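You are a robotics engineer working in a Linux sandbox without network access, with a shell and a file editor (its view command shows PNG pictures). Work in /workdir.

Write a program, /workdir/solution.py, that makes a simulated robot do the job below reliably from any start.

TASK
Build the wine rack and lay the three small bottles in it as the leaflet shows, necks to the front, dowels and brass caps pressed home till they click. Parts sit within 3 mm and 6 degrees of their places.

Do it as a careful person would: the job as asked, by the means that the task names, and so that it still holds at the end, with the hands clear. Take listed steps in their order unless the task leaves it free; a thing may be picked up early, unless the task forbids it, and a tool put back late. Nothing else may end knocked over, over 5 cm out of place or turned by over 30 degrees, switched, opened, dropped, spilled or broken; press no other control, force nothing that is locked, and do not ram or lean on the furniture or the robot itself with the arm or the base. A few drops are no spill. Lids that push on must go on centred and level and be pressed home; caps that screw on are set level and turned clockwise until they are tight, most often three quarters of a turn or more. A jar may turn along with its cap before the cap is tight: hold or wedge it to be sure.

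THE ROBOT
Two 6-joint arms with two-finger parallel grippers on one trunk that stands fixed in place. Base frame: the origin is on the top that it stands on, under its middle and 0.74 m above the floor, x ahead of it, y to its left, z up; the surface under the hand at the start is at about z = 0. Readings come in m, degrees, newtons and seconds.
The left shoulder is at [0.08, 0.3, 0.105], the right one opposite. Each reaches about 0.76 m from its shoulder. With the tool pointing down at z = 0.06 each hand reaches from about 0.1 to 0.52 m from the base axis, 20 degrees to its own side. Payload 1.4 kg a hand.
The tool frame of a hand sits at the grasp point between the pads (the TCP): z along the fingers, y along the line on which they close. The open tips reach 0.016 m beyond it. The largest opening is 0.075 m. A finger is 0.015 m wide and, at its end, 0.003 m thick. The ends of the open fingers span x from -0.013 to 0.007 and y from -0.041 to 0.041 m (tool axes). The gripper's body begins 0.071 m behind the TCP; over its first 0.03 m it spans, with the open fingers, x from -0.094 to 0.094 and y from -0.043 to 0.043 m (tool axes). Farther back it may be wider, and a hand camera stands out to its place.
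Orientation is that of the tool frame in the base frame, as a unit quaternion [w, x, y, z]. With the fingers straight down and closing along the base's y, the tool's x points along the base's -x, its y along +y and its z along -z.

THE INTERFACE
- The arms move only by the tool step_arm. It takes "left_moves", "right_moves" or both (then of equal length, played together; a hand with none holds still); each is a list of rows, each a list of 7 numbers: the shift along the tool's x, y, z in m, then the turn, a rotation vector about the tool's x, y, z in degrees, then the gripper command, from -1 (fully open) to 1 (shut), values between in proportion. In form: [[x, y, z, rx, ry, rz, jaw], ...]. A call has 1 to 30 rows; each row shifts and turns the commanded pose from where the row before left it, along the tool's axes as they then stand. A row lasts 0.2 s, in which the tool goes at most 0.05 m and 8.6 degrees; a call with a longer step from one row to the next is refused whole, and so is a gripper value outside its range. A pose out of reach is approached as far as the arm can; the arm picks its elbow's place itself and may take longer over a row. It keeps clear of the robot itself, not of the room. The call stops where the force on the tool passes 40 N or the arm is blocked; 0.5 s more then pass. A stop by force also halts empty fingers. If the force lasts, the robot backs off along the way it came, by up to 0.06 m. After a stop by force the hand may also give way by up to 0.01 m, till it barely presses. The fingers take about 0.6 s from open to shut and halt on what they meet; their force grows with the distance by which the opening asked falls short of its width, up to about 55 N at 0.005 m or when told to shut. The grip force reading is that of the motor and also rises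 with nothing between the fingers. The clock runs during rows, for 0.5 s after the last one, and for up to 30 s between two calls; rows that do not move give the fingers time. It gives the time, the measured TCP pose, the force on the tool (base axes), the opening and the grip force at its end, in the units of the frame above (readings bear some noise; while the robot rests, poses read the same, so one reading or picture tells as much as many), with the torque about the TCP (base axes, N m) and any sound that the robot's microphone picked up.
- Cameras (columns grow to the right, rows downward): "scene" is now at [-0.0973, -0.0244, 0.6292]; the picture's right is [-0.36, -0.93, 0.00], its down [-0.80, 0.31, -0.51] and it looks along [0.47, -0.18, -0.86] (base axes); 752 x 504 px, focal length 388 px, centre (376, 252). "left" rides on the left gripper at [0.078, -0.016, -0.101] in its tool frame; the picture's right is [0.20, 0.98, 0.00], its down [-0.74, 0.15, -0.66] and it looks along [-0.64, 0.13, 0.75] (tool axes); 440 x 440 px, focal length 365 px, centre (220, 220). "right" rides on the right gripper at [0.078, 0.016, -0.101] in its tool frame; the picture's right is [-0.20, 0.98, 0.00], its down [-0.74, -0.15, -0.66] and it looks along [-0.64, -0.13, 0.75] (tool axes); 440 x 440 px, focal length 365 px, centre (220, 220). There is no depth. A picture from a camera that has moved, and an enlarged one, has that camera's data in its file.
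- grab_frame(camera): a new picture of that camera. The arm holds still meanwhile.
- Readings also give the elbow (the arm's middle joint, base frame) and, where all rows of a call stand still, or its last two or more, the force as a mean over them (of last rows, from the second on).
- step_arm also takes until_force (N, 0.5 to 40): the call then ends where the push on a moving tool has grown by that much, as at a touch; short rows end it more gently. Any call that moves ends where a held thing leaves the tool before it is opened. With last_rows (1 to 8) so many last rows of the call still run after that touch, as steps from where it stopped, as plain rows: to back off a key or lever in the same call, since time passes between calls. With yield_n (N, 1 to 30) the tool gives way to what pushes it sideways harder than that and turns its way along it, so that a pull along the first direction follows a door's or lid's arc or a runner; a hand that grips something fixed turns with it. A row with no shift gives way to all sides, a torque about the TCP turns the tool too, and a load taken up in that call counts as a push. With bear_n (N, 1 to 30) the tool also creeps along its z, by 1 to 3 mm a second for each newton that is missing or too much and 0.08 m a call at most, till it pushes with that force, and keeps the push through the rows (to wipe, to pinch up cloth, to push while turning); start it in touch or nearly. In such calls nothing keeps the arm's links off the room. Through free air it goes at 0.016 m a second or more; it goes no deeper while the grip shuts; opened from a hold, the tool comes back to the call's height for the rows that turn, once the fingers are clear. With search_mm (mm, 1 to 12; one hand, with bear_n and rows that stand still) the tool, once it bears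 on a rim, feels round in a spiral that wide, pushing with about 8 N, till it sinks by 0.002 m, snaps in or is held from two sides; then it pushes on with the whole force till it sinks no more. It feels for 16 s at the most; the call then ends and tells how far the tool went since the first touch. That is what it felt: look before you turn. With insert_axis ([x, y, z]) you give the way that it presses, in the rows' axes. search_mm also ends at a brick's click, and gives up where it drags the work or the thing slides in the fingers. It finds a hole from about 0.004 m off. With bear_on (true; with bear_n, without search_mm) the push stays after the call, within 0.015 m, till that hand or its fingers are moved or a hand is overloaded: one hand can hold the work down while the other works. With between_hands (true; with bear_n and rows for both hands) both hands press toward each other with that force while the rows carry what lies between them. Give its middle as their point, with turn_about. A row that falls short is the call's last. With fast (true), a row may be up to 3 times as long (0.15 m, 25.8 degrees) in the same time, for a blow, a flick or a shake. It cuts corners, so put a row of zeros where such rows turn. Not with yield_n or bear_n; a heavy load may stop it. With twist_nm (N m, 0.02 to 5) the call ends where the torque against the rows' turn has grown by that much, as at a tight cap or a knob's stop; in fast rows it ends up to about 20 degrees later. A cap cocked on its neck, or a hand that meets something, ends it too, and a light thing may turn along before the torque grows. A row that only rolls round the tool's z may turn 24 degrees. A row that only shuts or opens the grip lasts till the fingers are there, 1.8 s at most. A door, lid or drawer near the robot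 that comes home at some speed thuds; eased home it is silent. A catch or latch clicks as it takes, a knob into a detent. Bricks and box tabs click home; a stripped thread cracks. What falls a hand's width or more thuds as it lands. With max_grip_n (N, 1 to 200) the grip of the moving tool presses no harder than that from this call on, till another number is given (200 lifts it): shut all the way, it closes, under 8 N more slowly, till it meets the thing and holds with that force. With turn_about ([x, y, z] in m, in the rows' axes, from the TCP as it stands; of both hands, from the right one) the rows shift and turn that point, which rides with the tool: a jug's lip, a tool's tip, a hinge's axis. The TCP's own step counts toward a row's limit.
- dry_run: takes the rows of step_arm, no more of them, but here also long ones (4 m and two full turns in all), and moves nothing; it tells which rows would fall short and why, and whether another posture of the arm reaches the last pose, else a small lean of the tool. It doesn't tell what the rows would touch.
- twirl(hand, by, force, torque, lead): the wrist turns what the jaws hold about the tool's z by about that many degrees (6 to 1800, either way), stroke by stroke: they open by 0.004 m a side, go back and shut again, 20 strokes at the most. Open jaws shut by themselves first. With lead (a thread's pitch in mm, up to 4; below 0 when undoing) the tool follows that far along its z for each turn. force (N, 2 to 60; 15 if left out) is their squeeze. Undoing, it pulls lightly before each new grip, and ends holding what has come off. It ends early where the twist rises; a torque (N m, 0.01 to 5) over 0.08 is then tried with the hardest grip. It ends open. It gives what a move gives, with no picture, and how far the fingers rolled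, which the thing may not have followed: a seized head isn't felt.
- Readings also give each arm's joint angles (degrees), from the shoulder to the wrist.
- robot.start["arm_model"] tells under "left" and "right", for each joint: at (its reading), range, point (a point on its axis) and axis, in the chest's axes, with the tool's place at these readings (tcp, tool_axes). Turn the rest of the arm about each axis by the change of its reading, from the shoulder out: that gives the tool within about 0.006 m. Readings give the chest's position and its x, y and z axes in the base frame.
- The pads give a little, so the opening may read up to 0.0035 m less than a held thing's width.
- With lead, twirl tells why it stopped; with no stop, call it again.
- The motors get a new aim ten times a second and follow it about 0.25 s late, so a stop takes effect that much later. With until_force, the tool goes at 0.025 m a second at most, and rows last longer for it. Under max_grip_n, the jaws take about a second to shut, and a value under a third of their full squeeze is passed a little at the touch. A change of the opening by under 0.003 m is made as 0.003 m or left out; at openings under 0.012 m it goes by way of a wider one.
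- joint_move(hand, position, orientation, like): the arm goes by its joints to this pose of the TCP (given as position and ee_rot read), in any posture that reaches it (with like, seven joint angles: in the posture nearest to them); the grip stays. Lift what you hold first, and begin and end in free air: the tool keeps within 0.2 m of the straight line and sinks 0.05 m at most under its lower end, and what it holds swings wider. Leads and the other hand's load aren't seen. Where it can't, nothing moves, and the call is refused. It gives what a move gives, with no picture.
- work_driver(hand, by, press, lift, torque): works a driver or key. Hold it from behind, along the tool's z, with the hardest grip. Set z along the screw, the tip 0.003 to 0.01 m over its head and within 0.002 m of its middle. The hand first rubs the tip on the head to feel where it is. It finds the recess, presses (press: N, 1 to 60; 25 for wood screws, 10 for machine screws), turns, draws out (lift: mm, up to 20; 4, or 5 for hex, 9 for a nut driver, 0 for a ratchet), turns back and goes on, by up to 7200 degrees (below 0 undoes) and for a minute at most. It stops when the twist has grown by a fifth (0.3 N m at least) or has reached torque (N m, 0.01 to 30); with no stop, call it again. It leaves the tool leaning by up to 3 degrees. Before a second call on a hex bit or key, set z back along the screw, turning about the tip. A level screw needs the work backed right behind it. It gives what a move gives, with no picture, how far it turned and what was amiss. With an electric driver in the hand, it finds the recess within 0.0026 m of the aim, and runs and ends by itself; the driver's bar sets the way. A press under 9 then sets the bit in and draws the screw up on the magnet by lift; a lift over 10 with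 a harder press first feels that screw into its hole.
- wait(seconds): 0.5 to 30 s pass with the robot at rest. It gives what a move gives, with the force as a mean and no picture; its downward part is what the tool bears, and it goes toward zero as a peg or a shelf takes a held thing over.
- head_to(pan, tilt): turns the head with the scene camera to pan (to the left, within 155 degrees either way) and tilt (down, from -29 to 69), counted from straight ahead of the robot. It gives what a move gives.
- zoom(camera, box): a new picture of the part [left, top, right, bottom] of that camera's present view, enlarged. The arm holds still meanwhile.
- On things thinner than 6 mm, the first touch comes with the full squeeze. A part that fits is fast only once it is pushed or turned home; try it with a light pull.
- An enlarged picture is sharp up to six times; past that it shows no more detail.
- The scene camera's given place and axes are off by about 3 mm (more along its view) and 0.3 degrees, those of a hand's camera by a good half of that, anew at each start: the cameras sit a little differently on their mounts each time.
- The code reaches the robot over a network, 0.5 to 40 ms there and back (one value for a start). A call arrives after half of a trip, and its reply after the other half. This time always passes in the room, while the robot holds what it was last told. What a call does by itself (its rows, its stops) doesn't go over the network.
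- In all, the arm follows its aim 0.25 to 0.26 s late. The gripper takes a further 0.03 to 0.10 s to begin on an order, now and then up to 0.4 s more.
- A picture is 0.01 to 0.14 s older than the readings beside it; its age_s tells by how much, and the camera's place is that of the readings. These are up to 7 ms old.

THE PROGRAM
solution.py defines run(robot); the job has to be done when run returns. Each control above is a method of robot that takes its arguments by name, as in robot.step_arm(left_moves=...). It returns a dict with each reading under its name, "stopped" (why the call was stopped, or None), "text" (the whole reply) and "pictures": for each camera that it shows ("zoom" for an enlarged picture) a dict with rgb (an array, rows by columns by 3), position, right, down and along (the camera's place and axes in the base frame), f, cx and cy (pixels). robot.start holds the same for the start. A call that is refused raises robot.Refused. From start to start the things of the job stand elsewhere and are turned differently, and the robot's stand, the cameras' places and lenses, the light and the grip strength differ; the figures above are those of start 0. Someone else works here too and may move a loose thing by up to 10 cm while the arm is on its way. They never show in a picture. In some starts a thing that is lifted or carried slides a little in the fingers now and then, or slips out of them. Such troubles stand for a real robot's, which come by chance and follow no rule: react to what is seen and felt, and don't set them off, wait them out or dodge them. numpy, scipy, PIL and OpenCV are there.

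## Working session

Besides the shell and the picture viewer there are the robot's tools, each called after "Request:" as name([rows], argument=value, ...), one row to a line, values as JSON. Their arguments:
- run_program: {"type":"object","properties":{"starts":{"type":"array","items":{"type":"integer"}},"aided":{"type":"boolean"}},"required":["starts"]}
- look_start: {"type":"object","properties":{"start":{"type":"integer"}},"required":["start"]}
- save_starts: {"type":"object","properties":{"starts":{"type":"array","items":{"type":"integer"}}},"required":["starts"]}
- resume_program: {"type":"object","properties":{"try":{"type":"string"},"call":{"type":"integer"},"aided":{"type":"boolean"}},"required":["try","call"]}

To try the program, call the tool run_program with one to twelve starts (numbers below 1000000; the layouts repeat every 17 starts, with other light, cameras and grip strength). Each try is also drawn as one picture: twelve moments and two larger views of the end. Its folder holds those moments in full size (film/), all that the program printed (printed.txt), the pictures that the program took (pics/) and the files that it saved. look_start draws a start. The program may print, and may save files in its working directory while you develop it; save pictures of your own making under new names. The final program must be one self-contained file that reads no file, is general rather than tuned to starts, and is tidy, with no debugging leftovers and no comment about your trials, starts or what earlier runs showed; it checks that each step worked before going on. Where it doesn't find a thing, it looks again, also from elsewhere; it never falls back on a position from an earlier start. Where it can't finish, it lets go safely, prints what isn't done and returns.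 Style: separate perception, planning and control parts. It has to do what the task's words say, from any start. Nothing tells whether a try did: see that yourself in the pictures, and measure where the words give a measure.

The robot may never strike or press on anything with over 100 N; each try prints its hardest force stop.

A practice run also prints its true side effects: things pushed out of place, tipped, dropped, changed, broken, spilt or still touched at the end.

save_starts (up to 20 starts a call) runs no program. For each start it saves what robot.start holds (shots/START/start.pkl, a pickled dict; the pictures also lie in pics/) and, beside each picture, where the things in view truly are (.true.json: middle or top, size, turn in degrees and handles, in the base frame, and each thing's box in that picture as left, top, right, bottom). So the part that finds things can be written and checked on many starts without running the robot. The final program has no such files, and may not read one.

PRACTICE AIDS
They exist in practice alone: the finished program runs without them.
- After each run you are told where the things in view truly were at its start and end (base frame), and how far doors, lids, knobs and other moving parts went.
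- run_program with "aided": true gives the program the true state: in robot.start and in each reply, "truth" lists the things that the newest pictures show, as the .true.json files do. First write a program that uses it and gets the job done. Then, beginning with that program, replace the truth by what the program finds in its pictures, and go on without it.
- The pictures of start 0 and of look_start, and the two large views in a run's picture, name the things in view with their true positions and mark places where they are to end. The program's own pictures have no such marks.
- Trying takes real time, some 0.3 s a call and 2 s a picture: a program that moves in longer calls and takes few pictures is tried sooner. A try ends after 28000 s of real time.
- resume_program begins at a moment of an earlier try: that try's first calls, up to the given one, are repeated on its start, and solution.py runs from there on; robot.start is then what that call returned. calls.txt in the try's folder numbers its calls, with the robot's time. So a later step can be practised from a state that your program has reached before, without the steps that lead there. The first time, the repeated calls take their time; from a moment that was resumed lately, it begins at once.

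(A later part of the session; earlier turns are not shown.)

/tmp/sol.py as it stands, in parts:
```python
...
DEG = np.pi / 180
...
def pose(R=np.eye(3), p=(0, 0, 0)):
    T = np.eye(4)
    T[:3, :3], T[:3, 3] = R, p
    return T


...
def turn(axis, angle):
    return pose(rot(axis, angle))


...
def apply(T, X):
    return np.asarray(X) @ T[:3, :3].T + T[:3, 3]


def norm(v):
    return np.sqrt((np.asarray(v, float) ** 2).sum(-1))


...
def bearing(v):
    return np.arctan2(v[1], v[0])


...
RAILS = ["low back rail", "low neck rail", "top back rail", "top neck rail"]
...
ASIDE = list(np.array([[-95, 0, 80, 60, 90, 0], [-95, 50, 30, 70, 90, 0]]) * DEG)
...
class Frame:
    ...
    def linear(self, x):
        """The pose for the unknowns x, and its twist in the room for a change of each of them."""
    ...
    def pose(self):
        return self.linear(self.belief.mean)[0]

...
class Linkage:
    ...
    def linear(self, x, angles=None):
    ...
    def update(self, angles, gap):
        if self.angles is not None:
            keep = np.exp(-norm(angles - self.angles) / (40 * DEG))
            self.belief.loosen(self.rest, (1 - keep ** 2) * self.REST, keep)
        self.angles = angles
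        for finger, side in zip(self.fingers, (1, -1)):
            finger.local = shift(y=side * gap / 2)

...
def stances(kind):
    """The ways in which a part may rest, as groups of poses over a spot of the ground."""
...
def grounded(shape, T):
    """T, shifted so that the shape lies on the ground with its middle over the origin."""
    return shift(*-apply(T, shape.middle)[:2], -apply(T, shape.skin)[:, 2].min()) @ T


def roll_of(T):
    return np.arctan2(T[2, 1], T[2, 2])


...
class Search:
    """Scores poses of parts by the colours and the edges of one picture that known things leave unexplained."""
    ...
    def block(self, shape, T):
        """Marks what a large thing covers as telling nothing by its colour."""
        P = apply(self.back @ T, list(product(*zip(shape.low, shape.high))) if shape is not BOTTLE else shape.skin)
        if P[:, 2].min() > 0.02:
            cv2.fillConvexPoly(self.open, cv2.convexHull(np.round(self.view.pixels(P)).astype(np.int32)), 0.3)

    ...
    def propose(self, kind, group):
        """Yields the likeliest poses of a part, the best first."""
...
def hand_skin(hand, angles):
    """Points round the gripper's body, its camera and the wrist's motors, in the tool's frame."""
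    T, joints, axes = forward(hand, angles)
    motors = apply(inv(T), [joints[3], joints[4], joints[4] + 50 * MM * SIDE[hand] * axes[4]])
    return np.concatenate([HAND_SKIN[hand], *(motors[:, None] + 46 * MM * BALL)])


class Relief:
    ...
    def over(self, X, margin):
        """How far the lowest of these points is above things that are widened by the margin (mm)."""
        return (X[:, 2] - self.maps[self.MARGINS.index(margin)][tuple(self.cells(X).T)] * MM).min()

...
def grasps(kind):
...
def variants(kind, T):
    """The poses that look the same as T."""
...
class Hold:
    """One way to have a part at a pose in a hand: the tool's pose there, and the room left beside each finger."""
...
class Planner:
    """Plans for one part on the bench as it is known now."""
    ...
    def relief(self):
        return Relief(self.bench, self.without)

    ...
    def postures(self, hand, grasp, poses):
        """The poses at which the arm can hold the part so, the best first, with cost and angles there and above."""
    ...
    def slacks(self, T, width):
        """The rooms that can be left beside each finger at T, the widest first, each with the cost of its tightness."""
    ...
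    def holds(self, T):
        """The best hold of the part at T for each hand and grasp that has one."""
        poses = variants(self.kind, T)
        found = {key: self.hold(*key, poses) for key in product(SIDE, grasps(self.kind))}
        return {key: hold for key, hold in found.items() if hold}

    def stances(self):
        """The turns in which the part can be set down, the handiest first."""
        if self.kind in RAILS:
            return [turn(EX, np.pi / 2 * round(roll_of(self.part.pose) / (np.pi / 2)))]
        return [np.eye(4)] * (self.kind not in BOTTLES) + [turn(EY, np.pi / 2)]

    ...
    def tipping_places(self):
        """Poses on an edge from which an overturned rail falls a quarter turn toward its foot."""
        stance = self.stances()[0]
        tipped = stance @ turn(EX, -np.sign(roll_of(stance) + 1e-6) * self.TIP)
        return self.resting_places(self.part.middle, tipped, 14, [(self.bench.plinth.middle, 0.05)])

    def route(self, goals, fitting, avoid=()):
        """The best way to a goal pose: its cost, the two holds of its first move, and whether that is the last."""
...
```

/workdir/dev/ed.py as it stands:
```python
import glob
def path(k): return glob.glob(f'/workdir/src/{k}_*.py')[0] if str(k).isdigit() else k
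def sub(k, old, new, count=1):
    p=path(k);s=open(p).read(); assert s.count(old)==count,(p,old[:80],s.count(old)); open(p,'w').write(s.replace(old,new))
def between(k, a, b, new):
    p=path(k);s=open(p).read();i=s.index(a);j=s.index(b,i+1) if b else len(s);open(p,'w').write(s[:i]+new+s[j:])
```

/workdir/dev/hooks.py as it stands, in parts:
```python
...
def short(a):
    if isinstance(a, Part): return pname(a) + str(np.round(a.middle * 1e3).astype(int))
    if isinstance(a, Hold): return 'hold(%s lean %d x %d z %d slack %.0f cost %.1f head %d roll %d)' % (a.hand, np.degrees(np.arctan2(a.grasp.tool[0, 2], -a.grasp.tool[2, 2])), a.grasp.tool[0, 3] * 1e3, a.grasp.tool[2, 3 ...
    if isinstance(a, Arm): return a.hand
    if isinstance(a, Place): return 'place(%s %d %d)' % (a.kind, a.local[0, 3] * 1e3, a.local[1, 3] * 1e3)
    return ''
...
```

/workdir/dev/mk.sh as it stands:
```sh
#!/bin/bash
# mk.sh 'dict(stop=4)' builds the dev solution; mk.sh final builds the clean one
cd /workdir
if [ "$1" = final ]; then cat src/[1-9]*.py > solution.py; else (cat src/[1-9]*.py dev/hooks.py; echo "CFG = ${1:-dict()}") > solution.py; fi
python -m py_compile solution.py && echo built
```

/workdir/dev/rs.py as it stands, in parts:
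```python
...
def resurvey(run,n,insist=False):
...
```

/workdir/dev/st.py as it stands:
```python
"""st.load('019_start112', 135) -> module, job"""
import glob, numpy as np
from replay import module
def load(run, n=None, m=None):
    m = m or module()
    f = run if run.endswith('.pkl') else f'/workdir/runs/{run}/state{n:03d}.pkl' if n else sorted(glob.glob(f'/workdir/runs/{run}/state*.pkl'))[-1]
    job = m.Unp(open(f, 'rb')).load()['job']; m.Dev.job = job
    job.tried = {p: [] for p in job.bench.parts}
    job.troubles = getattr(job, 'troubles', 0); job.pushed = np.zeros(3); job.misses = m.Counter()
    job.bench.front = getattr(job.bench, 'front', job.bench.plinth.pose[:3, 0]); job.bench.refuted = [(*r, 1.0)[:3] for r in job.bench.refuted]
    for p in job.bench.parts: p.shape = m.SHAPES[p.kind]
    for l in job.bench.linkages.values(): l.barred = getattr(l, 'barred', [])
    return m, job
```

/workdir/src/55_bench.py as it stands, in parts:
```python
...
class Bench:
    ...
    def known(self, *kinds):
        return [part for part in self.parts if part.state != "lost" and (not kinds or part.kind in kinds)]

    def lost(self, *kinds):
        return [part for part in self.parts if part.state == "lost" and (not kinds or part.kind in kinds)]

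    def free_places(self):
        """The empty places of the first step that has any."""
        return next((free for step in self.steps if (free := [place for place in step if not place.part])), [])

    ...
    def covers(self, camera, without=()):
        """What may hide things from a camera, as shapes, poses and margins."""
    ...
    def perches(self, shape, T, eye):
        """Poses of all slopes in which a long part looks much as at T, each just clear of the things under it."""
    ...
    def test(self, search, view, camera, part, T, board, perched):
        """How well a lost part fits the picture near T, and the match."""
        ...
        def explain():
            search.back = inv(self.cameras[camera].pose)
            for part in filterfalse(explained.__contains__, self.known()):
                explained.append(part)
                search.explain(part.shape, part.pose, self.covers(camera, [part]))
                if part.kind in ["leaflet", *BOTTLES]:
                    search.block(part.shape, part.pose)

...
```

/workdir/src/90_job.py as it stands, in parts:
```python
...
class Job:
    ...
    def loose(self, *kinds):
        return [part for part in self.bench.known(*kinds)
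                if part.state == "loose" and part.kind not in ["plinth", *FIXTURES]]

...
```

```bash
cd /workdir/dev && ls ../runs/044_start672 | grep state | tr '\n' ' ' && cat > w6.py <<'E'
import sys,numpy as np,st,collections
m,job=st.load(sys.argv[1],int(sys.argv[2]));b=job.bench
np.set_printoptions(precision=1,suppress=True,linewidth=200)
part=job.loose(sys.argv[3])[0]
print(m.short(part),'roll %.1f yaw %.1f pitch %.1f'%tuple(np.degrees([m.roll_of(part.pose),m.bearing(part.pose[:,0]),np.arcsin(part.pose[2,0])])))
print('ends',m.apply(part.pose,[(-.11,0,0),(.11,0,0)])*1e3)
for p in b.known():
    if m.norm(p.middle-part.middle)<.3 and p is not part: print('  near',m.short(p),np.degrees(m.bearing(p.pose[:3,0])).round())
pl=m.Planner(b,part);poses=m.variants(part.kind,part.pose)
n=collections.Counter()
for hand in m.SIDE:
  for g in m.grasps(part.kind):
    ps=pl.postures(hand,g,poses); n[hand,len(ps)]+=1
    for cost,P,low,high in ps:
        T0=P@g.tool
        h=m.Hold(hand,g,P,0,cost)
        print(m.short(h)[5:],'tilt %.0f'%(np.degrees(np.arccos(-T0[2,2]))),T0[:3,3]*1e3,'body %.0f'%(1e3*pl.relief.over(m.apply(T0,m.hand_skin(hand,low)),6)),[s for s,_ in pl.slacks(T0,g.width)][:1])
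print(n)
E
python w6.py 044_start672 $(ls ../runs/044_start672 | grep state | tail -1 | tr -dc 0-9) 'top back rail' 2>&1 | head -80; cp ../runs/044_start672/v732.jpg ../pics/a.jpg
```

```text
state001.pkl state038.pkl state071.pkl state096.pkl state123.pkl state159.pkl state176.pkl state214.pkl state243.pkl state274.pkl state303.pkl state324.pkl state347.pkl state372.pkl state393.pkl state418.pkl state430.pkl state468.pkl state518.pkl state520.pkl state545.pkl state572.pkl state597.pkl state622.pkl state647.pkl state672.pkl state696.pkl state721.pkl top_back[ 382 -130   76] roll -4.1 yaw 81.3 pitch -33.2
ends [[ 368.1 -226.8  127.6]
 [ 395.8  -44.8    7.1]]
  near leaflet[ 584 -195  135] -0.0
  near parts_board[339  82  12] 2.0
  near plinth[ 298 -194    8] -90.0
  near rose[ 295 -157   51] 72.0
  near chardonnay[ 298 -231   50] 79.0
  near low_back[ 358 -194   26] 90.0
  near low_neck[ 238 -195   32] 90.0
  near top_neck[ 237 -195  102] -90.0
  near post0[ 237 -100   77] 45.0
  near post1[ 238 -290   77] -30.0
  near post2[ 360 -289   77] -30.0
  near post3[356 -99  77] 30.0
  near dowel0[357 -99  28] 92.0
  near dowel1[ 238 -290   28] 92.0
  near dowel2[ 238 -100   28] 107.0
  near dowel3[ 359 -289   28] 167.0
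left lean -14 x -101 z 19 slack 0 cost 1.3 head -97 roll 3) tilt 19 [394.9 -41.7  28. ] body -18 [0.0025]
left lean 0 x -101 z 18 slack 0 cost 1.4 head -98 roll 3) tilt 33 [394.9 -42.2  27.2] body 5 [0.009000000000000001]
left lean 10 x -101 z 19 slack 0 cost 1.5 head -99 roll 3) tilt 43 [394.9 -41.8  27.8] body 17 [0.009000000000000001]
left lean 20 x -101 z 19 slack 0 cost 1.6 head -101 roll 3) tilt 53 [394.9 -41.6  28.1] body -6 [0.009000000000000001]
left lean 29 x -101 z 19 slack 0 cost 1.7 head -103 roll 3) tilt 63 [394.9 -41.7  27.9] body -30 [0.009000000000000001]
left lean 20 x 101 z 19 slack 0 cost 3.0 head -101 roll 3) tilt 53 [ 369.4 -208.7  138.8] body 11 [0.009000000000000001]
left lean 29 x 101 z 19 slack 0 cost 2.6 head -103 roll 3) tilt 63 [ 369.4 -208.8  138.6] body -22 [0.009000000000000001]
left lean -14 x -74 z 19 slack 0 cost 1.4 head -97 roll 3) tilt 19 [391.5 -64.   42.8] body -10 []
left lean 0 x -74 z 18 slack 0 cost 1.5 head -98 roll 3) tilt 33 [391.5 -64.6  42. ] body 8 [0.009000000000000001]
left lean 10 x -74 z 19 slack 0 cost 1.5 head -99 roll 3) tilt 43 [391.5 -64.1  42.6] body 28 [0.009000000000000001]
left lean 20 x -74 z 19 slack 0 cost 1.6 head -101 roll 3) tilt 53 [391.5 -63.9  42.9] body 9 [0.009000000000000001]
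left lean 29 x -74 z 19 slack 0 cost 1.8 head -103 roll 3) tilt 63 [391.5 -64.1  42.7] body -15 [0.009000000000000001]
left lean 20 x 74 z 19 slack 0 cost 2.4 head -101 roll 3) tilt 53 [ 372.8 -186.4  124. ] body 65 [0.009000000000000001]
left lean 29 x 74 z 19 slack 0 cost 2.4 head -103 roll 3) tilt 63 [ 372.8 -186.5  123.8] body 36 [0.009000000000000001]
left lean 0 x -34 z 18 slack 0 cost 1.6 head -98 roll 3) tilt 33 [386.4 -97.6  63.9] body 11 []
left lean 10 x -34 z 19 slack 0 cost 1.7 head -99 roll 3) tilt 43 [386.4 -97.2  64.5] body 19 []
left lean 20 x -34 z 19 slack 0 cost 1.8 head -101 roll 3) tilt 53 [386.4 -97.   64.8] body 28 []
left lean 29 x -34 z 19 slack 0 cost 1.9 head -103 roll 3) tilt 63 [386.4 -97.1  64.6] body 7 []
left lean 10 x 34 z 19 slack 0 cost 2.0 head -99 roll 3) tilt 43 [ 377.9 -153.4  101.8] body 16 [0.009000000000000001]
left lean 20 x 34 z 19 slack 0 cost 2.1 head -101 roll 3) tilt 53 [ 377.9 -153.3  102.1] body 9 [0.009000000000000001]
left lean 29 x 34 z 19 slack 0 cost 2.2 head -103 roll 3) tilt 63 [ 377.9 -153.4  101.9] body -0 [0.0025]
right lean 40 x 101 z 18 slack 0 cost 0.6 head 84 roll -3) tilt 8 [394.9 -42.1  27.3] body 10 [0.009000000000000001]
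right lean 40 x 74 z 18 slack 0 cost 0.5 head 84 roll -3) tilt 8 [391.5 -64.4  42.1] body 27 [0.009000000000000001]
right lean 40 x -34 z 18 slack 0 cost 0.7 head 84 roll -3) tilt 8 [ 377.9 -153.8  101.3] body 41 [0.009000000000000001]
right lean 40 x 34 z 18 slack 0 cost 0.4 head 84 roll -3) tilt 8 [386.4 -97.5  64.1] body -3 []
Counter({('right', 0): 140, ('left', 0): 123, ('left', 1): 21, ('right', 1): 4})
```

View /workdir/runs/044_start672/v732.jpg

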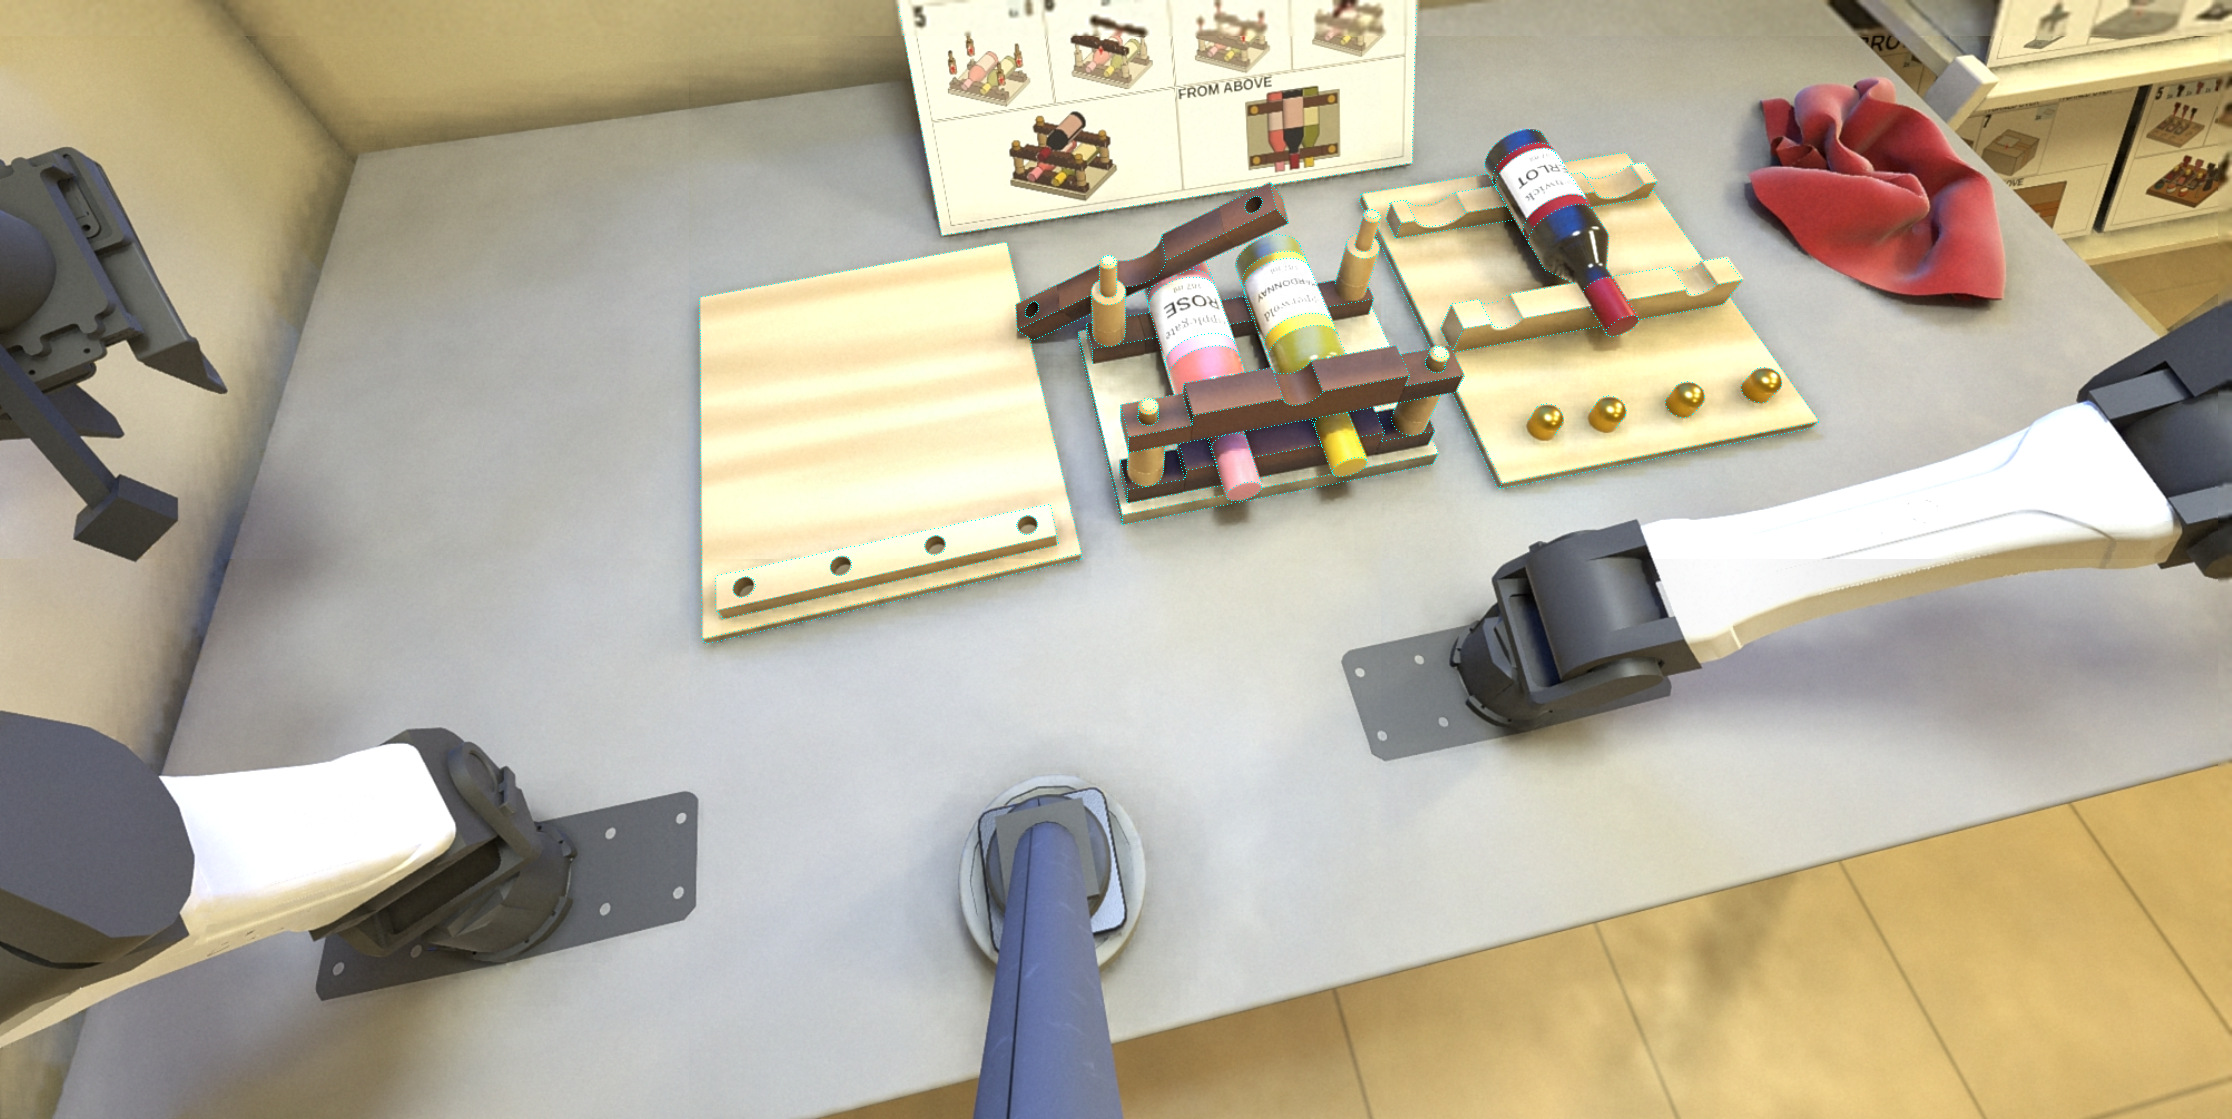

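```bash
cd /workdir && grep -n -A4 'def upright\|def toppled' src/*.py; grep -n 'upright' src/*.py; cd dev; cat > w7.py <<'E'
import sys,numpy as np,st,collections,time
m,job=st.load(sys.argv[1],int(sys.argv[2]));b=job.bench
np.set_printoptions(precision=1,suppress=True,linewidth=200)
part=job.loose(sys.argv[3])[0]
print(part.upright,part.toppled,part.pose[2,2])
pl=m.Planner(b,part)
for k,h in pl.holds(part.pose).items(): print(m.short(h),h.grasp.cost,h.grasp.risk)
place=b.free_places()[0]
for goals,fit in (([b.plinth.pose@place.local],True),(pl.tipping_places(),False)):
    t=time.time();c,s,e,last=pl.route(goals,fit);print(c,s and m.short(s),e and m.short(e),last,time.time()-t)
E
python w7.py 044_start672 721 'top back rail'
```

```text
src/40_belief.py:97:    def upright(self):
src/40_belief.py-98-        return self.pose[2, 2] > 0.85
src/40_belief.py-99-
src/40_belief.py-100-    @property
src/40_belief.py:101:    def toppled(self):
src/40_belief.py-102-        return self.kind not in BOTTLES and self.pose[2, 2] < 0.995
src/40_belief.py-103-
src/40_belief.py-104-
src/40_belief.py-105-class Linkage:
src/10_geometry.py:42:    """A turn about the upright through a point."""
src/10_geometry.py:214:    """A side profile (x, z) drawn out along y, with upright holes (x, y, top, radius); all in mm."""
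src/40_belief.py:97:    def upright(self):
src/55_bench.py:127:        upright = T[2, 2] > 0.995
src/55_bench.py:128:        sure = np.ptp(ground) < 0.3 * MM and (upright or bar) or part.kind == "cap" and upright
src/55_bench.py:271:                  if other is not part and ((other.kind in BOARDS) == (part.kind in BOARDS) or not part.upright)]
src/55_bench.py:367:                absurd = part.state == "loose" and not part.upright and self.overlaps(part)
src/60_plan.py:283:        shape, found, upright = self.part.shape, [], stance[2, 2] > 0.99
src/60_plan.py:285:            yaws = np.arange(0, 180 if upright else 360, 30)
src/60_plan.py:287:            yaws = np.arange(0, 1 if upright else 180 if self.kind == "dowel" else 360, 45)
src/80_skills.py:51:            if support.get(part, 1) < (0.6 if part.state == "loose" and not part.upright else SEEN):
src/90_job.py:67:        if place and part.kind in RAILS and not part.upright:
src/90_job.py:169:            parts = sorted(self.loose(place.kind), key=lambda part: (not part.upright, norm(part.middle - home[:3, 3])))
False True 0.834457056559269
hold(left lean 0 x -101 z 18 slack 9 cost 2.4 head -98 roll 3) 3.36 inf
hold(left lean 10 x -101 z 19 slack 9 cost 1.5 head -99 roll 3) 3.04 inf
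hold(left lean 20 x 101 z 19 slack 9 cost 4.0 head -101 roll 3) 3.04 inf
hold(left lean 0 x -74 z 18 slack 9 cost 2.5 head -98 roll 3) 1.8599999999999999 0
hold(left lean 10 x -74 z 19 slack 9 cost 1.5 head -99 roll 3) 1.54 0
hold(left lean 20 x -74 z 19 slack 9 cost 1.6 head -101 roll 3) 1.54 0
hold(left lean 20 x 74 z 19 slack 9 cost 2.4 head -101 roll 3) 2.04 0
hold(left lean 29 x 74 z 19 slack 9 cost 2.4 head -103 roll 3) 2.36 0
hold(left lean 10 x 34 z 19 slack 9 cost 2.0 head -99 roll 3) 0.04000000000000001 0
hold(left lean 20 x 34 z 19 slack 9 cost 2.1 head -101 roll 3) 0.04000000000000001 0
hold(right lean 40 x 101 z 18 slack 9 cost 1.6 head 84 roll -3) 4.0 inf
hold(right lean 40 x 74 z 18 slack 9 cost 0.5 head 84 roll -3) 3.0 0
hold(right lean 40 x -34 z 18 slack 9 cost 0.7 head 84 roll -3) 1.0 0
3.0733013856942417 hold(right lean 40 x -34 z 18 slack 9 cost 0.7 head 84 roll -3) hold(right lean 40 x -34 z 18 slack 9 cost 1.4 head 90 roll 0) True 0.09847521781921387
inf None None False 2.8644940853118896
```

```bash
cd /workdir/dev && python - <<'E'
from ed import *
sub('90','''        if place and part.kind in RAILS and not part.upright:''','''        if place and part.kind in RAILS and abs(roll_of(part.pose)) > 45 * DEG:''')
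E
./mk.sh 'dict()'; cd /workdir; grep -n 'slip\|not where\|nowhere\|drop\|survey' runs/044_start673/dev.txt | head -30; ls runs/044_start673 | grep state | tr '\n' ' '; cd dev; time python rs.py 044_start673 415; python - <<'E'
import cv2
a=cv2.imread('/workdir/pics/rs.png');print(a.shape)
cv2.imwrite('/workdir/pics/a.png',cv2.resize(a[100:700,650:1500],None,fx=1.6,fy=1.6,interpolation=cv2.INTER_CUBIC))
E
```

```text
built
2:1 2s   survey
4:22 49s    survey: lost ['dowel'] 
15:42 81s   survey
17:61 102s    survey: lost [] 
108:163 245s     **  the dowel is not where it was
111:165 248s   survey
113:183 264s    survey: lost [] 
119:188 268s    **  the dowel is not where it was
122:190 272s   survey
124:209 289s    survey: lost ['dowel'] 
149:260 380s   survey
151:278 395s    survey: lost [] 
171:313 457s      **  the dowel is not where it was
174:315 460s   survey
176:334 479s    survey: lost [] 
232:413 606s     **  the low back rail slipped out
235:415 609s   survey
237:434 649s    survey: lost ['low back rail'] low_neck [ 4.4 -1.5 -0.1]
252:460 705s     **  the low back rail is not where it was
255:462 709s   survey
257:480 752s    survey: lost ['low back rail'] low_neck [ 3.8 -1.3 -0.1]
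266:500 796s   **  the low back rail is nowhere to be seen
269:502 803s   survey
271:521 845s    survey: lost ['low back rail'] 
280:541 888s   **  the low back rail is nowhere to be seen
283:543 895s   survey
285:561 935s    survey: lost ['low back rail'] 
294:581 976s   **  the low back rail is nowhere to be seen
297:583 983s   survey
299:602 1020s    survey: lost ['low back rail'] cap1 [ 3.1 -2.3 -1. ]
state001.pkl state042.pkl state087.pkl state106.pkl state133.pkl state159.pkl state165.pkl state190.pkl state260.pkl state307.pkl state315.pkl state356.pkl state375.pkl state400.pkl state415.pkl state462.pkl state502.pkl state543.pkl state583.pkl state624.pkl state665.pkl state706.pkl state747.pkl lost ['low back rail']
0 0s  look scene f1000 n22 cpu1.4 top_back 0.54|post0 0.55
0 0s  look scene f1000 n22 cpu0.2 top_back 0.54|post0 0.55

low neck rail loose [364. 124.  25.] roll -0.4 yaw 89.9 pitch 0.1
top back rail loose [412. 124.  19.] roll -0.1 yaw 89.9 pitch 0.0
top neck rail loose [460. 123.  25.] roll -0.3 yaw 89.9 pitch 0.1
(1236, 2295, 3)
real	0m21.400s
user	0m21.779s
sys	0m0.504s
```

View /workdir/pics/a.png

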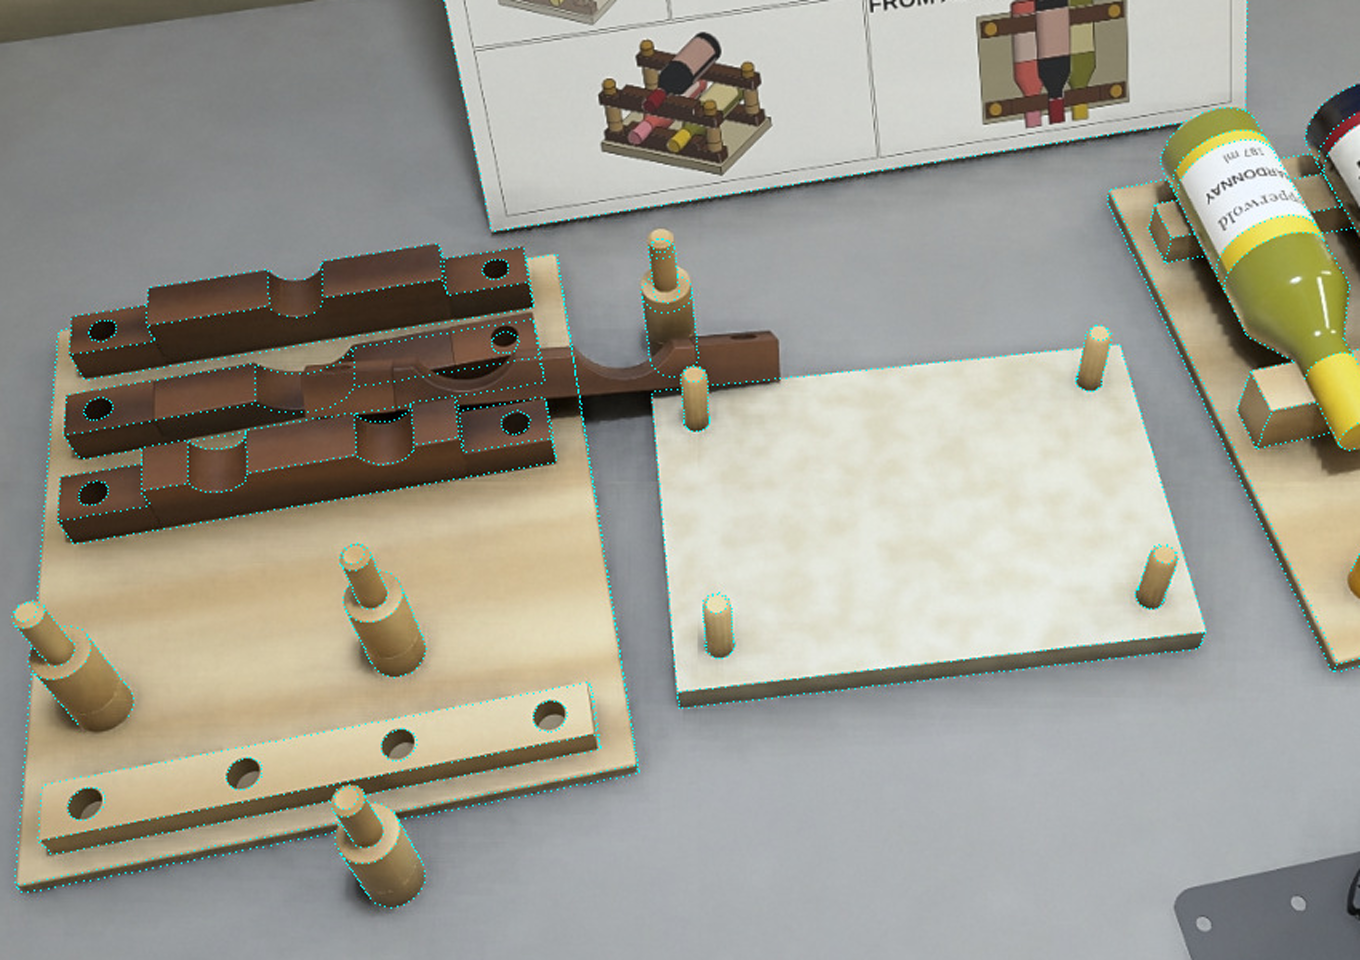

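```bash
cd /workdir/dev && cat > w8.py <<'E'
import sys,numpy as np,pickle,time,cv2,os
import rs
from itertools import islice
m,job,v=rs.resurvey('044_start673',415);b=job.bench
b.linkages['right'].update(m.ASIDE[1],.075)
np.set_printoptions(precision=1,suppress=True,linewidth=200)
kind='low back rail';part=b.lost(kind)[0]
S=m.Search(v,b.cameras['scene'].pose,b.ground,1.0)
for p in b.known():
    S.explain(p.shape,p.pose,b.covers('scene',[p]))
    if p.kind in ['leaflet',*m.BOTTLES]: S.block(p.shape,p.pose)
def d(T): return '%s roll %.0f yaw %.0f pitch %.0f'%((m.apply(T,part.shape.middle)*1e3).round(),*np.degrees([m.roll_of(T),m.bearing(T[:,0]),np.arcsin(T[2,0])]))
eye=b.cameras['scene'].pose[:3,3]
groups=m.stances(kind)
step=6e-3/part.shape.reach
for roll in (45,135):
    groups.append([m.turn(m.EZ,yaw)@m.grounded(part.shape,m.turn(m.EX,np.radians(roll))) for yaw in np.arange(0,2*np.pi,step)])
for g in groups:
    t=time.time();ps=list(islice(S.propose(kind,g),8));print('group',d(g[0]),time.time()-t)
    for T in ps:
        best=[]
        for P in b.perches(part.shape,T,eye):
            f,mt=b.test(S,v,'scene',part,P,None,True)
            if mt: best.append((f,d(P),d(part.linear(mt.mean)[0])))
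        print('  ',d(T),max(best,default=None))
E
time python w8.py
```

```text
group [ 0.  0. 10.] roll 0 yaw 0 pitch 0 0.6146855354309082
   [391.  12.  18.] roll 0 yaw 87 pitch 0 (np.float64(0.3148748476022628), '[372.  11.  42.] roll -0 yaw 93 pitch 8', '[374.   9.  39.] roll -1 yaw 94 pitch 10')
   [373.  15.  39.] roll 0 yaw 87 pitch 0 (np.float64(0.3089744061414743), '[364.  15.  51.] roll 0 yaw 87 pitch 0', '[365.  14.  48.] roll -0 yaw 83 pitch -1')
   [373.  12.  18.] roll 0 yaw 99 pitch 0 (np.float64(0.28161837965642655), '[317.   9.  93.] roll -8 yaw 72 pitch -31', '[318.  -1.  95.] roll -7 yaw 72 pitch -27')
   [398.  26.  18.] roll 0 yaw 80 pitch 0 (np.float64(0.32047997278553075), '[368.  23.  56.] roll -0 yaw 74 pitch -8', '[363.  15.  51.] roll -1 yaw 76 pitch -10')
   [363.  15.  39.] roll 0 yaw 96 pitch 0 (np.float64(0.2628405018962862), '[321.  13.  94.] roll -8 yaw 69 pitch -31', '[320.   0.  92.] roll -9 yaw 68 pitch -30')
   [408. 120.  26.] roll 0 yaw 93 pitch 0 (np.float64(0.447876710739558), '[376. 112.  65.] roll -2 yaw 106 pitch 15', '[380. 113.  65.] roll -15 yaw 113 pitch 25')
   [405.   1.  18.] roll 0 yaw 77 pitch 0 (np.float64(0.28830542582944374), '[354.  -0.  81.] roll -4 yaw 58 pitch -23', '[352.   9.  80.] roll -5 yaw 58 pitch -22')
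   [419. 120.  26.] roll 0 yaw 87 pitch 0 (np.float64(0.44876370387485076), '[375. 109.  78.] roll -4 yaw 107 pitch 23', '[371. 110.  76.] roll -14 yaw 115 pitch 26')
group [ 0.  0. 12.] roll 90 yaw 0 pitch 0 1.1148405075073242
   [387.  12.  20.] roll 90 yaw 87 pitch 0 (np.float64(0.34579826599536173), '[328.   9.  96.] roll 82 yaw 59 pitch -31', '[327.   2.  96.] roll 76 yaw 60 pitch -28')
   [373.  15.  41.] roll 90 yaw 84 pitch 0 (np.float64(0.34161363265477823), '[353.  14.  67.] roll 90 yaw 77 pitch -8', '[352.  11.  63.] roll 83 yaw 74 pitch -12')
   [398.  85.  20.] roll 90 yaw 80 pitch 0 (np.float64(0.3448260300547716), '[336.  73.  97.] roll 82 yaw 54 pitch -31', '[344.  71. 104.] roll 82 yaw 50 pitch -36')
   [366.  15.  41.] roll 90 yaw 90 pitch 0 (np.float64(0.3477296066571004), '[324.  13.  95.] roll 82 yaw 63 pitch -31', '[326.   2.  97.] roll 76 yaw 60 pitch -28')
   [398.  12.  20.] roll 90 yaw 77 pitch 0 (np.float64(0.29792539050428324), '[343.   9.  88.] roll 82 yaw 104 pitch 31', '[342.  13.  86.] roll 87 yaw 105 pitch 33')
   [373.  12.  20.] roll 90 yaw 93 pitch 0 (np.float64(0.30512649109857626), '[324.   9.  85.] roll 82 yaw 120 pitch 31', '[328.   6.  89.] roll 87 yaw 122 pitch 33')
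   [356.  99.  53.] roll 90 yaw 93 pitch 0 (np.float64(0.47427144166399804), '[337.  95.  76.] roll 86 yaw 112 pitch 23', '[328. 101.  69.] roll 91 yaw 111 pitch 28')
   [405.  92.  41.] roll 90 yaw 68 pitch 0 (np.float64(0.2919971951439063), '[370.  85.  82.] roll 83 yaw 94 pitch 32', '[367.  90.  85.] roll 82 yaw 94 pitch 28')
group [ 0.  0. 10.] roll 180 yaw 0 pitch 0 0.5277316570281982
   [384.  61.  18.] roll 180 yaw 90 pitch 0 (np.float64(0.34316464478047), '[353.  56.  59.] roll 180 yaw 96 pitch 8', '[340.  53.  50.] roll -178 yaw 94 pitch 10')
   [384.  12.  18.] roll 180 yaw 90 pitch 0 (np.float64(0.3185705851979655), '[351.  10.  61.] roll 178 yaw 102 pitch 16', '[355.   6.  63.] roll 178 yaw 105 pitch 19')
   [398.  12.  18.] roll 180 yaw 84 pitch 0 (np.float64(0.30720908206850633), '[360.  10.  65.] roll 172 yaw 111 pitch 30', '[354.  -0.  61.] roll 173 yaw 110 pitch 27')
   [419. 124.  26.] roll 180 yaw 90 pitch 0 (np.float64(0.5525662109747382), '[373. 111.  80.] roll 176 yaw 110 pitch 23', '[369. 109.  78.] roll 166 yaw 115 pitch 26')
   [373.  15.  39.] roll 180 yaw 87 pitch 0 (np.float64(0.3110665374541277), '[333.  13.  91.] roll 172 yaw 114 pitch 31', '[332.  -1.  90.] roll 172 yaw 112 pitch 29')
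   [405.  64.  39.] roll 180 yaw 65 pitch 0 (np.float64(0.25485208193035197), '[403.  64.  41.] roll 178 yaw 77 pitch 16', '[396.  61.  37.] roll -179 yaw 74 pitch 18')
   [426. 124.  18.] roll 180 yaw 87 pitch 0 (np.float64(0.5602906235819671), '[374. 110.  80.] roll 176 yaw 107 pitch 23', '[370. 109.  77.] roll 166 yaw 115 pitch 26')
   [356.  40.  39.] roll 180 yaw 102 pitch 0 (np.float64(0.2610609918575234), '[336.  38.  65.] roll 172 yaw 129 pitch 31', '[340.  40.  70.] roll 175 yaw 125 pitch 33')
group [ 0.  0. 16.] roll 45 yaw 0 pitch 0 0.9041931629180908
   [394.  12.  24.] roll 45 yaw 80 pitch 0 (np.float64(0.653863789996118), '[387.  12.  33.] roll 45 yaw 87 pitch 8', '[390.  11.  32.] roll 51 yaw 87 pitch 4')
   [373.  15.  44.] roll 45 yaw 87 pitch 0 (np.float64(0.6368763538407689), '[371.  15.  47.] roll 45 yaw 87 pitch 0', '[378.  12.  47.] roll 51 yaw 82 pitch -2')
   [387.  12.  24.] roll 45 yaw 90 pitch 0 (np.float64(0.5890962570255031), '[361.  10.  57.] roll 45 yaw 90 pitch 0', '[367.  11.  61.] roll 51 yaw 88 pitch 5')
   [363.  15.  44.] roll 45 yaw 93 pitch 0 (np.float64(0.40417548817333276), '[344.  14.  68.] roll 45 yaw 87 pitch -8', '[345.  18.  69.] roll 51 yaw 87 pitch -6')
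   [352.  15.  44.] roll 45 yaw 102 pitch 0 (np.float64(0.3129077402600279), '[352.  15.  44.] roll 45 yaw 102 pitch 0', '[353.  13.  45.] roll 48 yaw 101 pitch 1')
   [377.  15.  24.] roll 45 yaw 93 pitch 0 (np.float64(0.4022543835361084), '[344.  13.  67.] roll 45 yaw 87 pitch -8', '[346.  18.  69.] roll 51 yaw 87 pitch -6')
   [352.  33.  44.] roll 45 yaw 102 pitch 0 (np.float64(0.3474275451568685), '[334.  31.  68.] roll 37 yaw 129 pitch 31', '[332.  31.  67.] roll 42 yaw 128 pitch 31')
   [398.  29.  24.] roll 45 yaw 80 pitch 0 (np.float64(0.6528771666639152), '[388.  29.  35.] roll 45 yaw 87 pitch 8', '[390.  11.  32.] roll 51 yaw 87 pitch 4')
group [ 0.  0. 16.] roll 135 yaw 0 pitch 0 0.9268491268157959
   [391.   8.  24.] roll 135 yaw -97 pitch 0 (np.float64(0.5447947567688775), '[387.   8.  28.] roll 135 yaw -97 pitch 0', '[389.  11.  30.] roll 140 yaw -94 pitch -4')
   [370.  15.  44.] roll 135 yaw -94 pitch 0 (np.float64(0.46722634511283295), '[333.  13.  92.] roll 139 yaw -113 pitch 23', '[336.  15.  98.] roll 132 yaw -114 pitch 21')
   [426. 120.  24.] roll 135 yaw 90 pitch 0 (np.float64(0.6064965622881969), '[397. 113.  58.] roll 135 yaw 83 pitch -8', '[394. 117.  56.] roll 135 yaw 83 pitch -7')
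   [366.  12.  24.] roll 135 yaw -78 pitch 0 (np.float64(0.32580004154376535), '[346.  11.  50.] roll 135 yaw -78 pitch 0', '[348.  14.  51.] roll 130 yaw -79 pitch -2')
   [352.  15.  44.] roll 135 yaw -78 pitch 0 (np.float64(0.325182343287402), '[345.  15.  54.] roll 135 yaw -78 pitch 0', '[346.  15.  54.] roll 130 yaw -79 pitch -2')
   [394.  75.  24.] roll 135 yaw -100 pitch 0 (np.float64(0.4960366594413299), '[346.  66.  85.] roll 143 yaw -127 pitch 31', '[334.  72.  74.] roll 137 yaw -127 pitch 34')
   [366.  71.  56.] roll 135 yaw -100 pitch 0 (np.float64(0.4914858672002774), '[346.  68.  82.] roll 143 yaw -127 pitch 31', '[335.  72.  73.] roll 137 yaw -126 pitch 34')
   [377.  19.  24.] roll 135 yaw -88 pitch 0 (np.float64(0.3257736525671645), '[344.  17.  67.] roll 135 yaw -94 pitch 8', '[344.  18.  68.] roll 134 yaw -93 pitch 7')
real	1m8.479s
user	1m8.830s
sys	0m0.560s
```

```bash
cd /workdir/dev && cat ed.py && nproc && free -g | head -2 && cat replay.py | head -40 && for r in ../runs/044_start*/; do echo $r $(grep -A4 'slipped out' $r/dev.txt | grep -E '^[0-9]+ [0-9]+s +survey$' | cut -d' ' -f1 | tr '\n' ' '); done; ls -d ../runs/03[5-9]_* ../runs/04[01]_* | wc -l; du -sh ../runs
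```

```text
import glob
def path(k): return glob.glob(f'/workdir/src/{k}_*.py')[0] if str(k).isdigit() else k
def sub(k, old, new, count=1):
    p=path(k);s=open(p).read(); assert s.count(old)==count,(p,old[:80],s.count(old)); open(p,'w').write(s.replace(old,new))
def between(k, a, b, new):
    p=path(k);s=open(p).read();i=s.index(a);j=s.index(b,i+1) if b else len(s);open(p,'w').write(s[:i]+new+s[j:])
2
               total        used        free      shared  buff/cache   available
Mem:               3           0           3           0           0           3
"""replay.py RUN [STATE_N] [UNTIL_N]: runs the present dev build on a try's logged replies (in /tmp/rp)."""
import sys, os, glob, pickle, json, types, shutil
import numpy as np, cv2, time
time.sleep = lambda s: None
class End(BaseException): pass
def load_log(run):
    f = open(run + '/log.pkl', 'rb'); out = []
    while True:
        try: out.append(pickle.load(f))
        except Exception: return out
class Fake:
    class Refused(Exception): pass
    def __init__(self, run, first=0, until=10**9):
        self.run, self.log, self.until = run, load_log(run), until
        files = sorted(f for f in glob.glob(run + '/pics/*.png') if not os.path.basename(f).startswith('000'))
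        files.sort(key=lambda f: int(os.path.basename(f).split('_')[0]))
        shots = [e[0] for e in self.log if e[3].get('pictures')]
        self.files = dict(zip(shots, files))
        self.log = [e for e in self.log if e[0] > first]
        self.start = pickle.load(open(run + '/start.pkl', 'rb')) if os.path.exists(run + '/start.pkl') else {'t': 0}
        if first: self.start = dict(self.start, t=1)
    def __getattr__(self, name):
        if name.startswith('__'): raise AttributeError(name)
        def call(**kw):
            if not self.log or self.log[0][0] > self.until: raise End()
            n, was, okw, r = self.log.pop(0)
            if was != name: print('call', n, 'was', was, 'now', name); raise End()
            for p in r['pictures'].values(): p['rgb'] = cv2.imread(self.files[n])[..., ::-1].copy()
            return r
        return call
def module():
    src = ''.join(open(f).read() for f in sorted(glob.glob('/workdir/src/[1-9]*.py'))) + open('/workdir/dev/hooks.py').read() + '\nCFG = {}\n'
    m = types.ModuleType('sol'); sys.modules['sol'] = m; open('/tmp/sol.py', 'w').write(src); exec(compile(src, '/tmp/sol.py', 'exec'), m.__dict__); return m
def replay(run, first=0, until=10**9, m=None, **cfg):
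    run = glob.glob(f'/workdir/runs/{run}')[0]; m = m or module()
    shutil.rmtree('/tmp/rp', ignore_errors=True); os.makedirs('/tmp/rp'); os.chdir('/tmp/rp')
    m.CFG.update(cfg)
    if first: m.CFG['resume'] = f'{run}/state{first:03d}.pkl'
    try: m.run(Fake(run, first, until))
    except End: pass
../runs/044_start665/
../runs/044_start672/ 176 430 468
../runs/044_start673/ 415
../runs/044_start674/ 200 501 530
../runs/044_start675/ 512 553
../runs/044_start676/ 215 524
../runs/044_start677/ 365 643 697
../runs/044_start678/ 409 465
../runs/044_start679/
../runs/044_start680/ 256
../runs/044_start681/ 230 724 778
../runs/044_start682/ 230 512 570
50
26G	../runs
```

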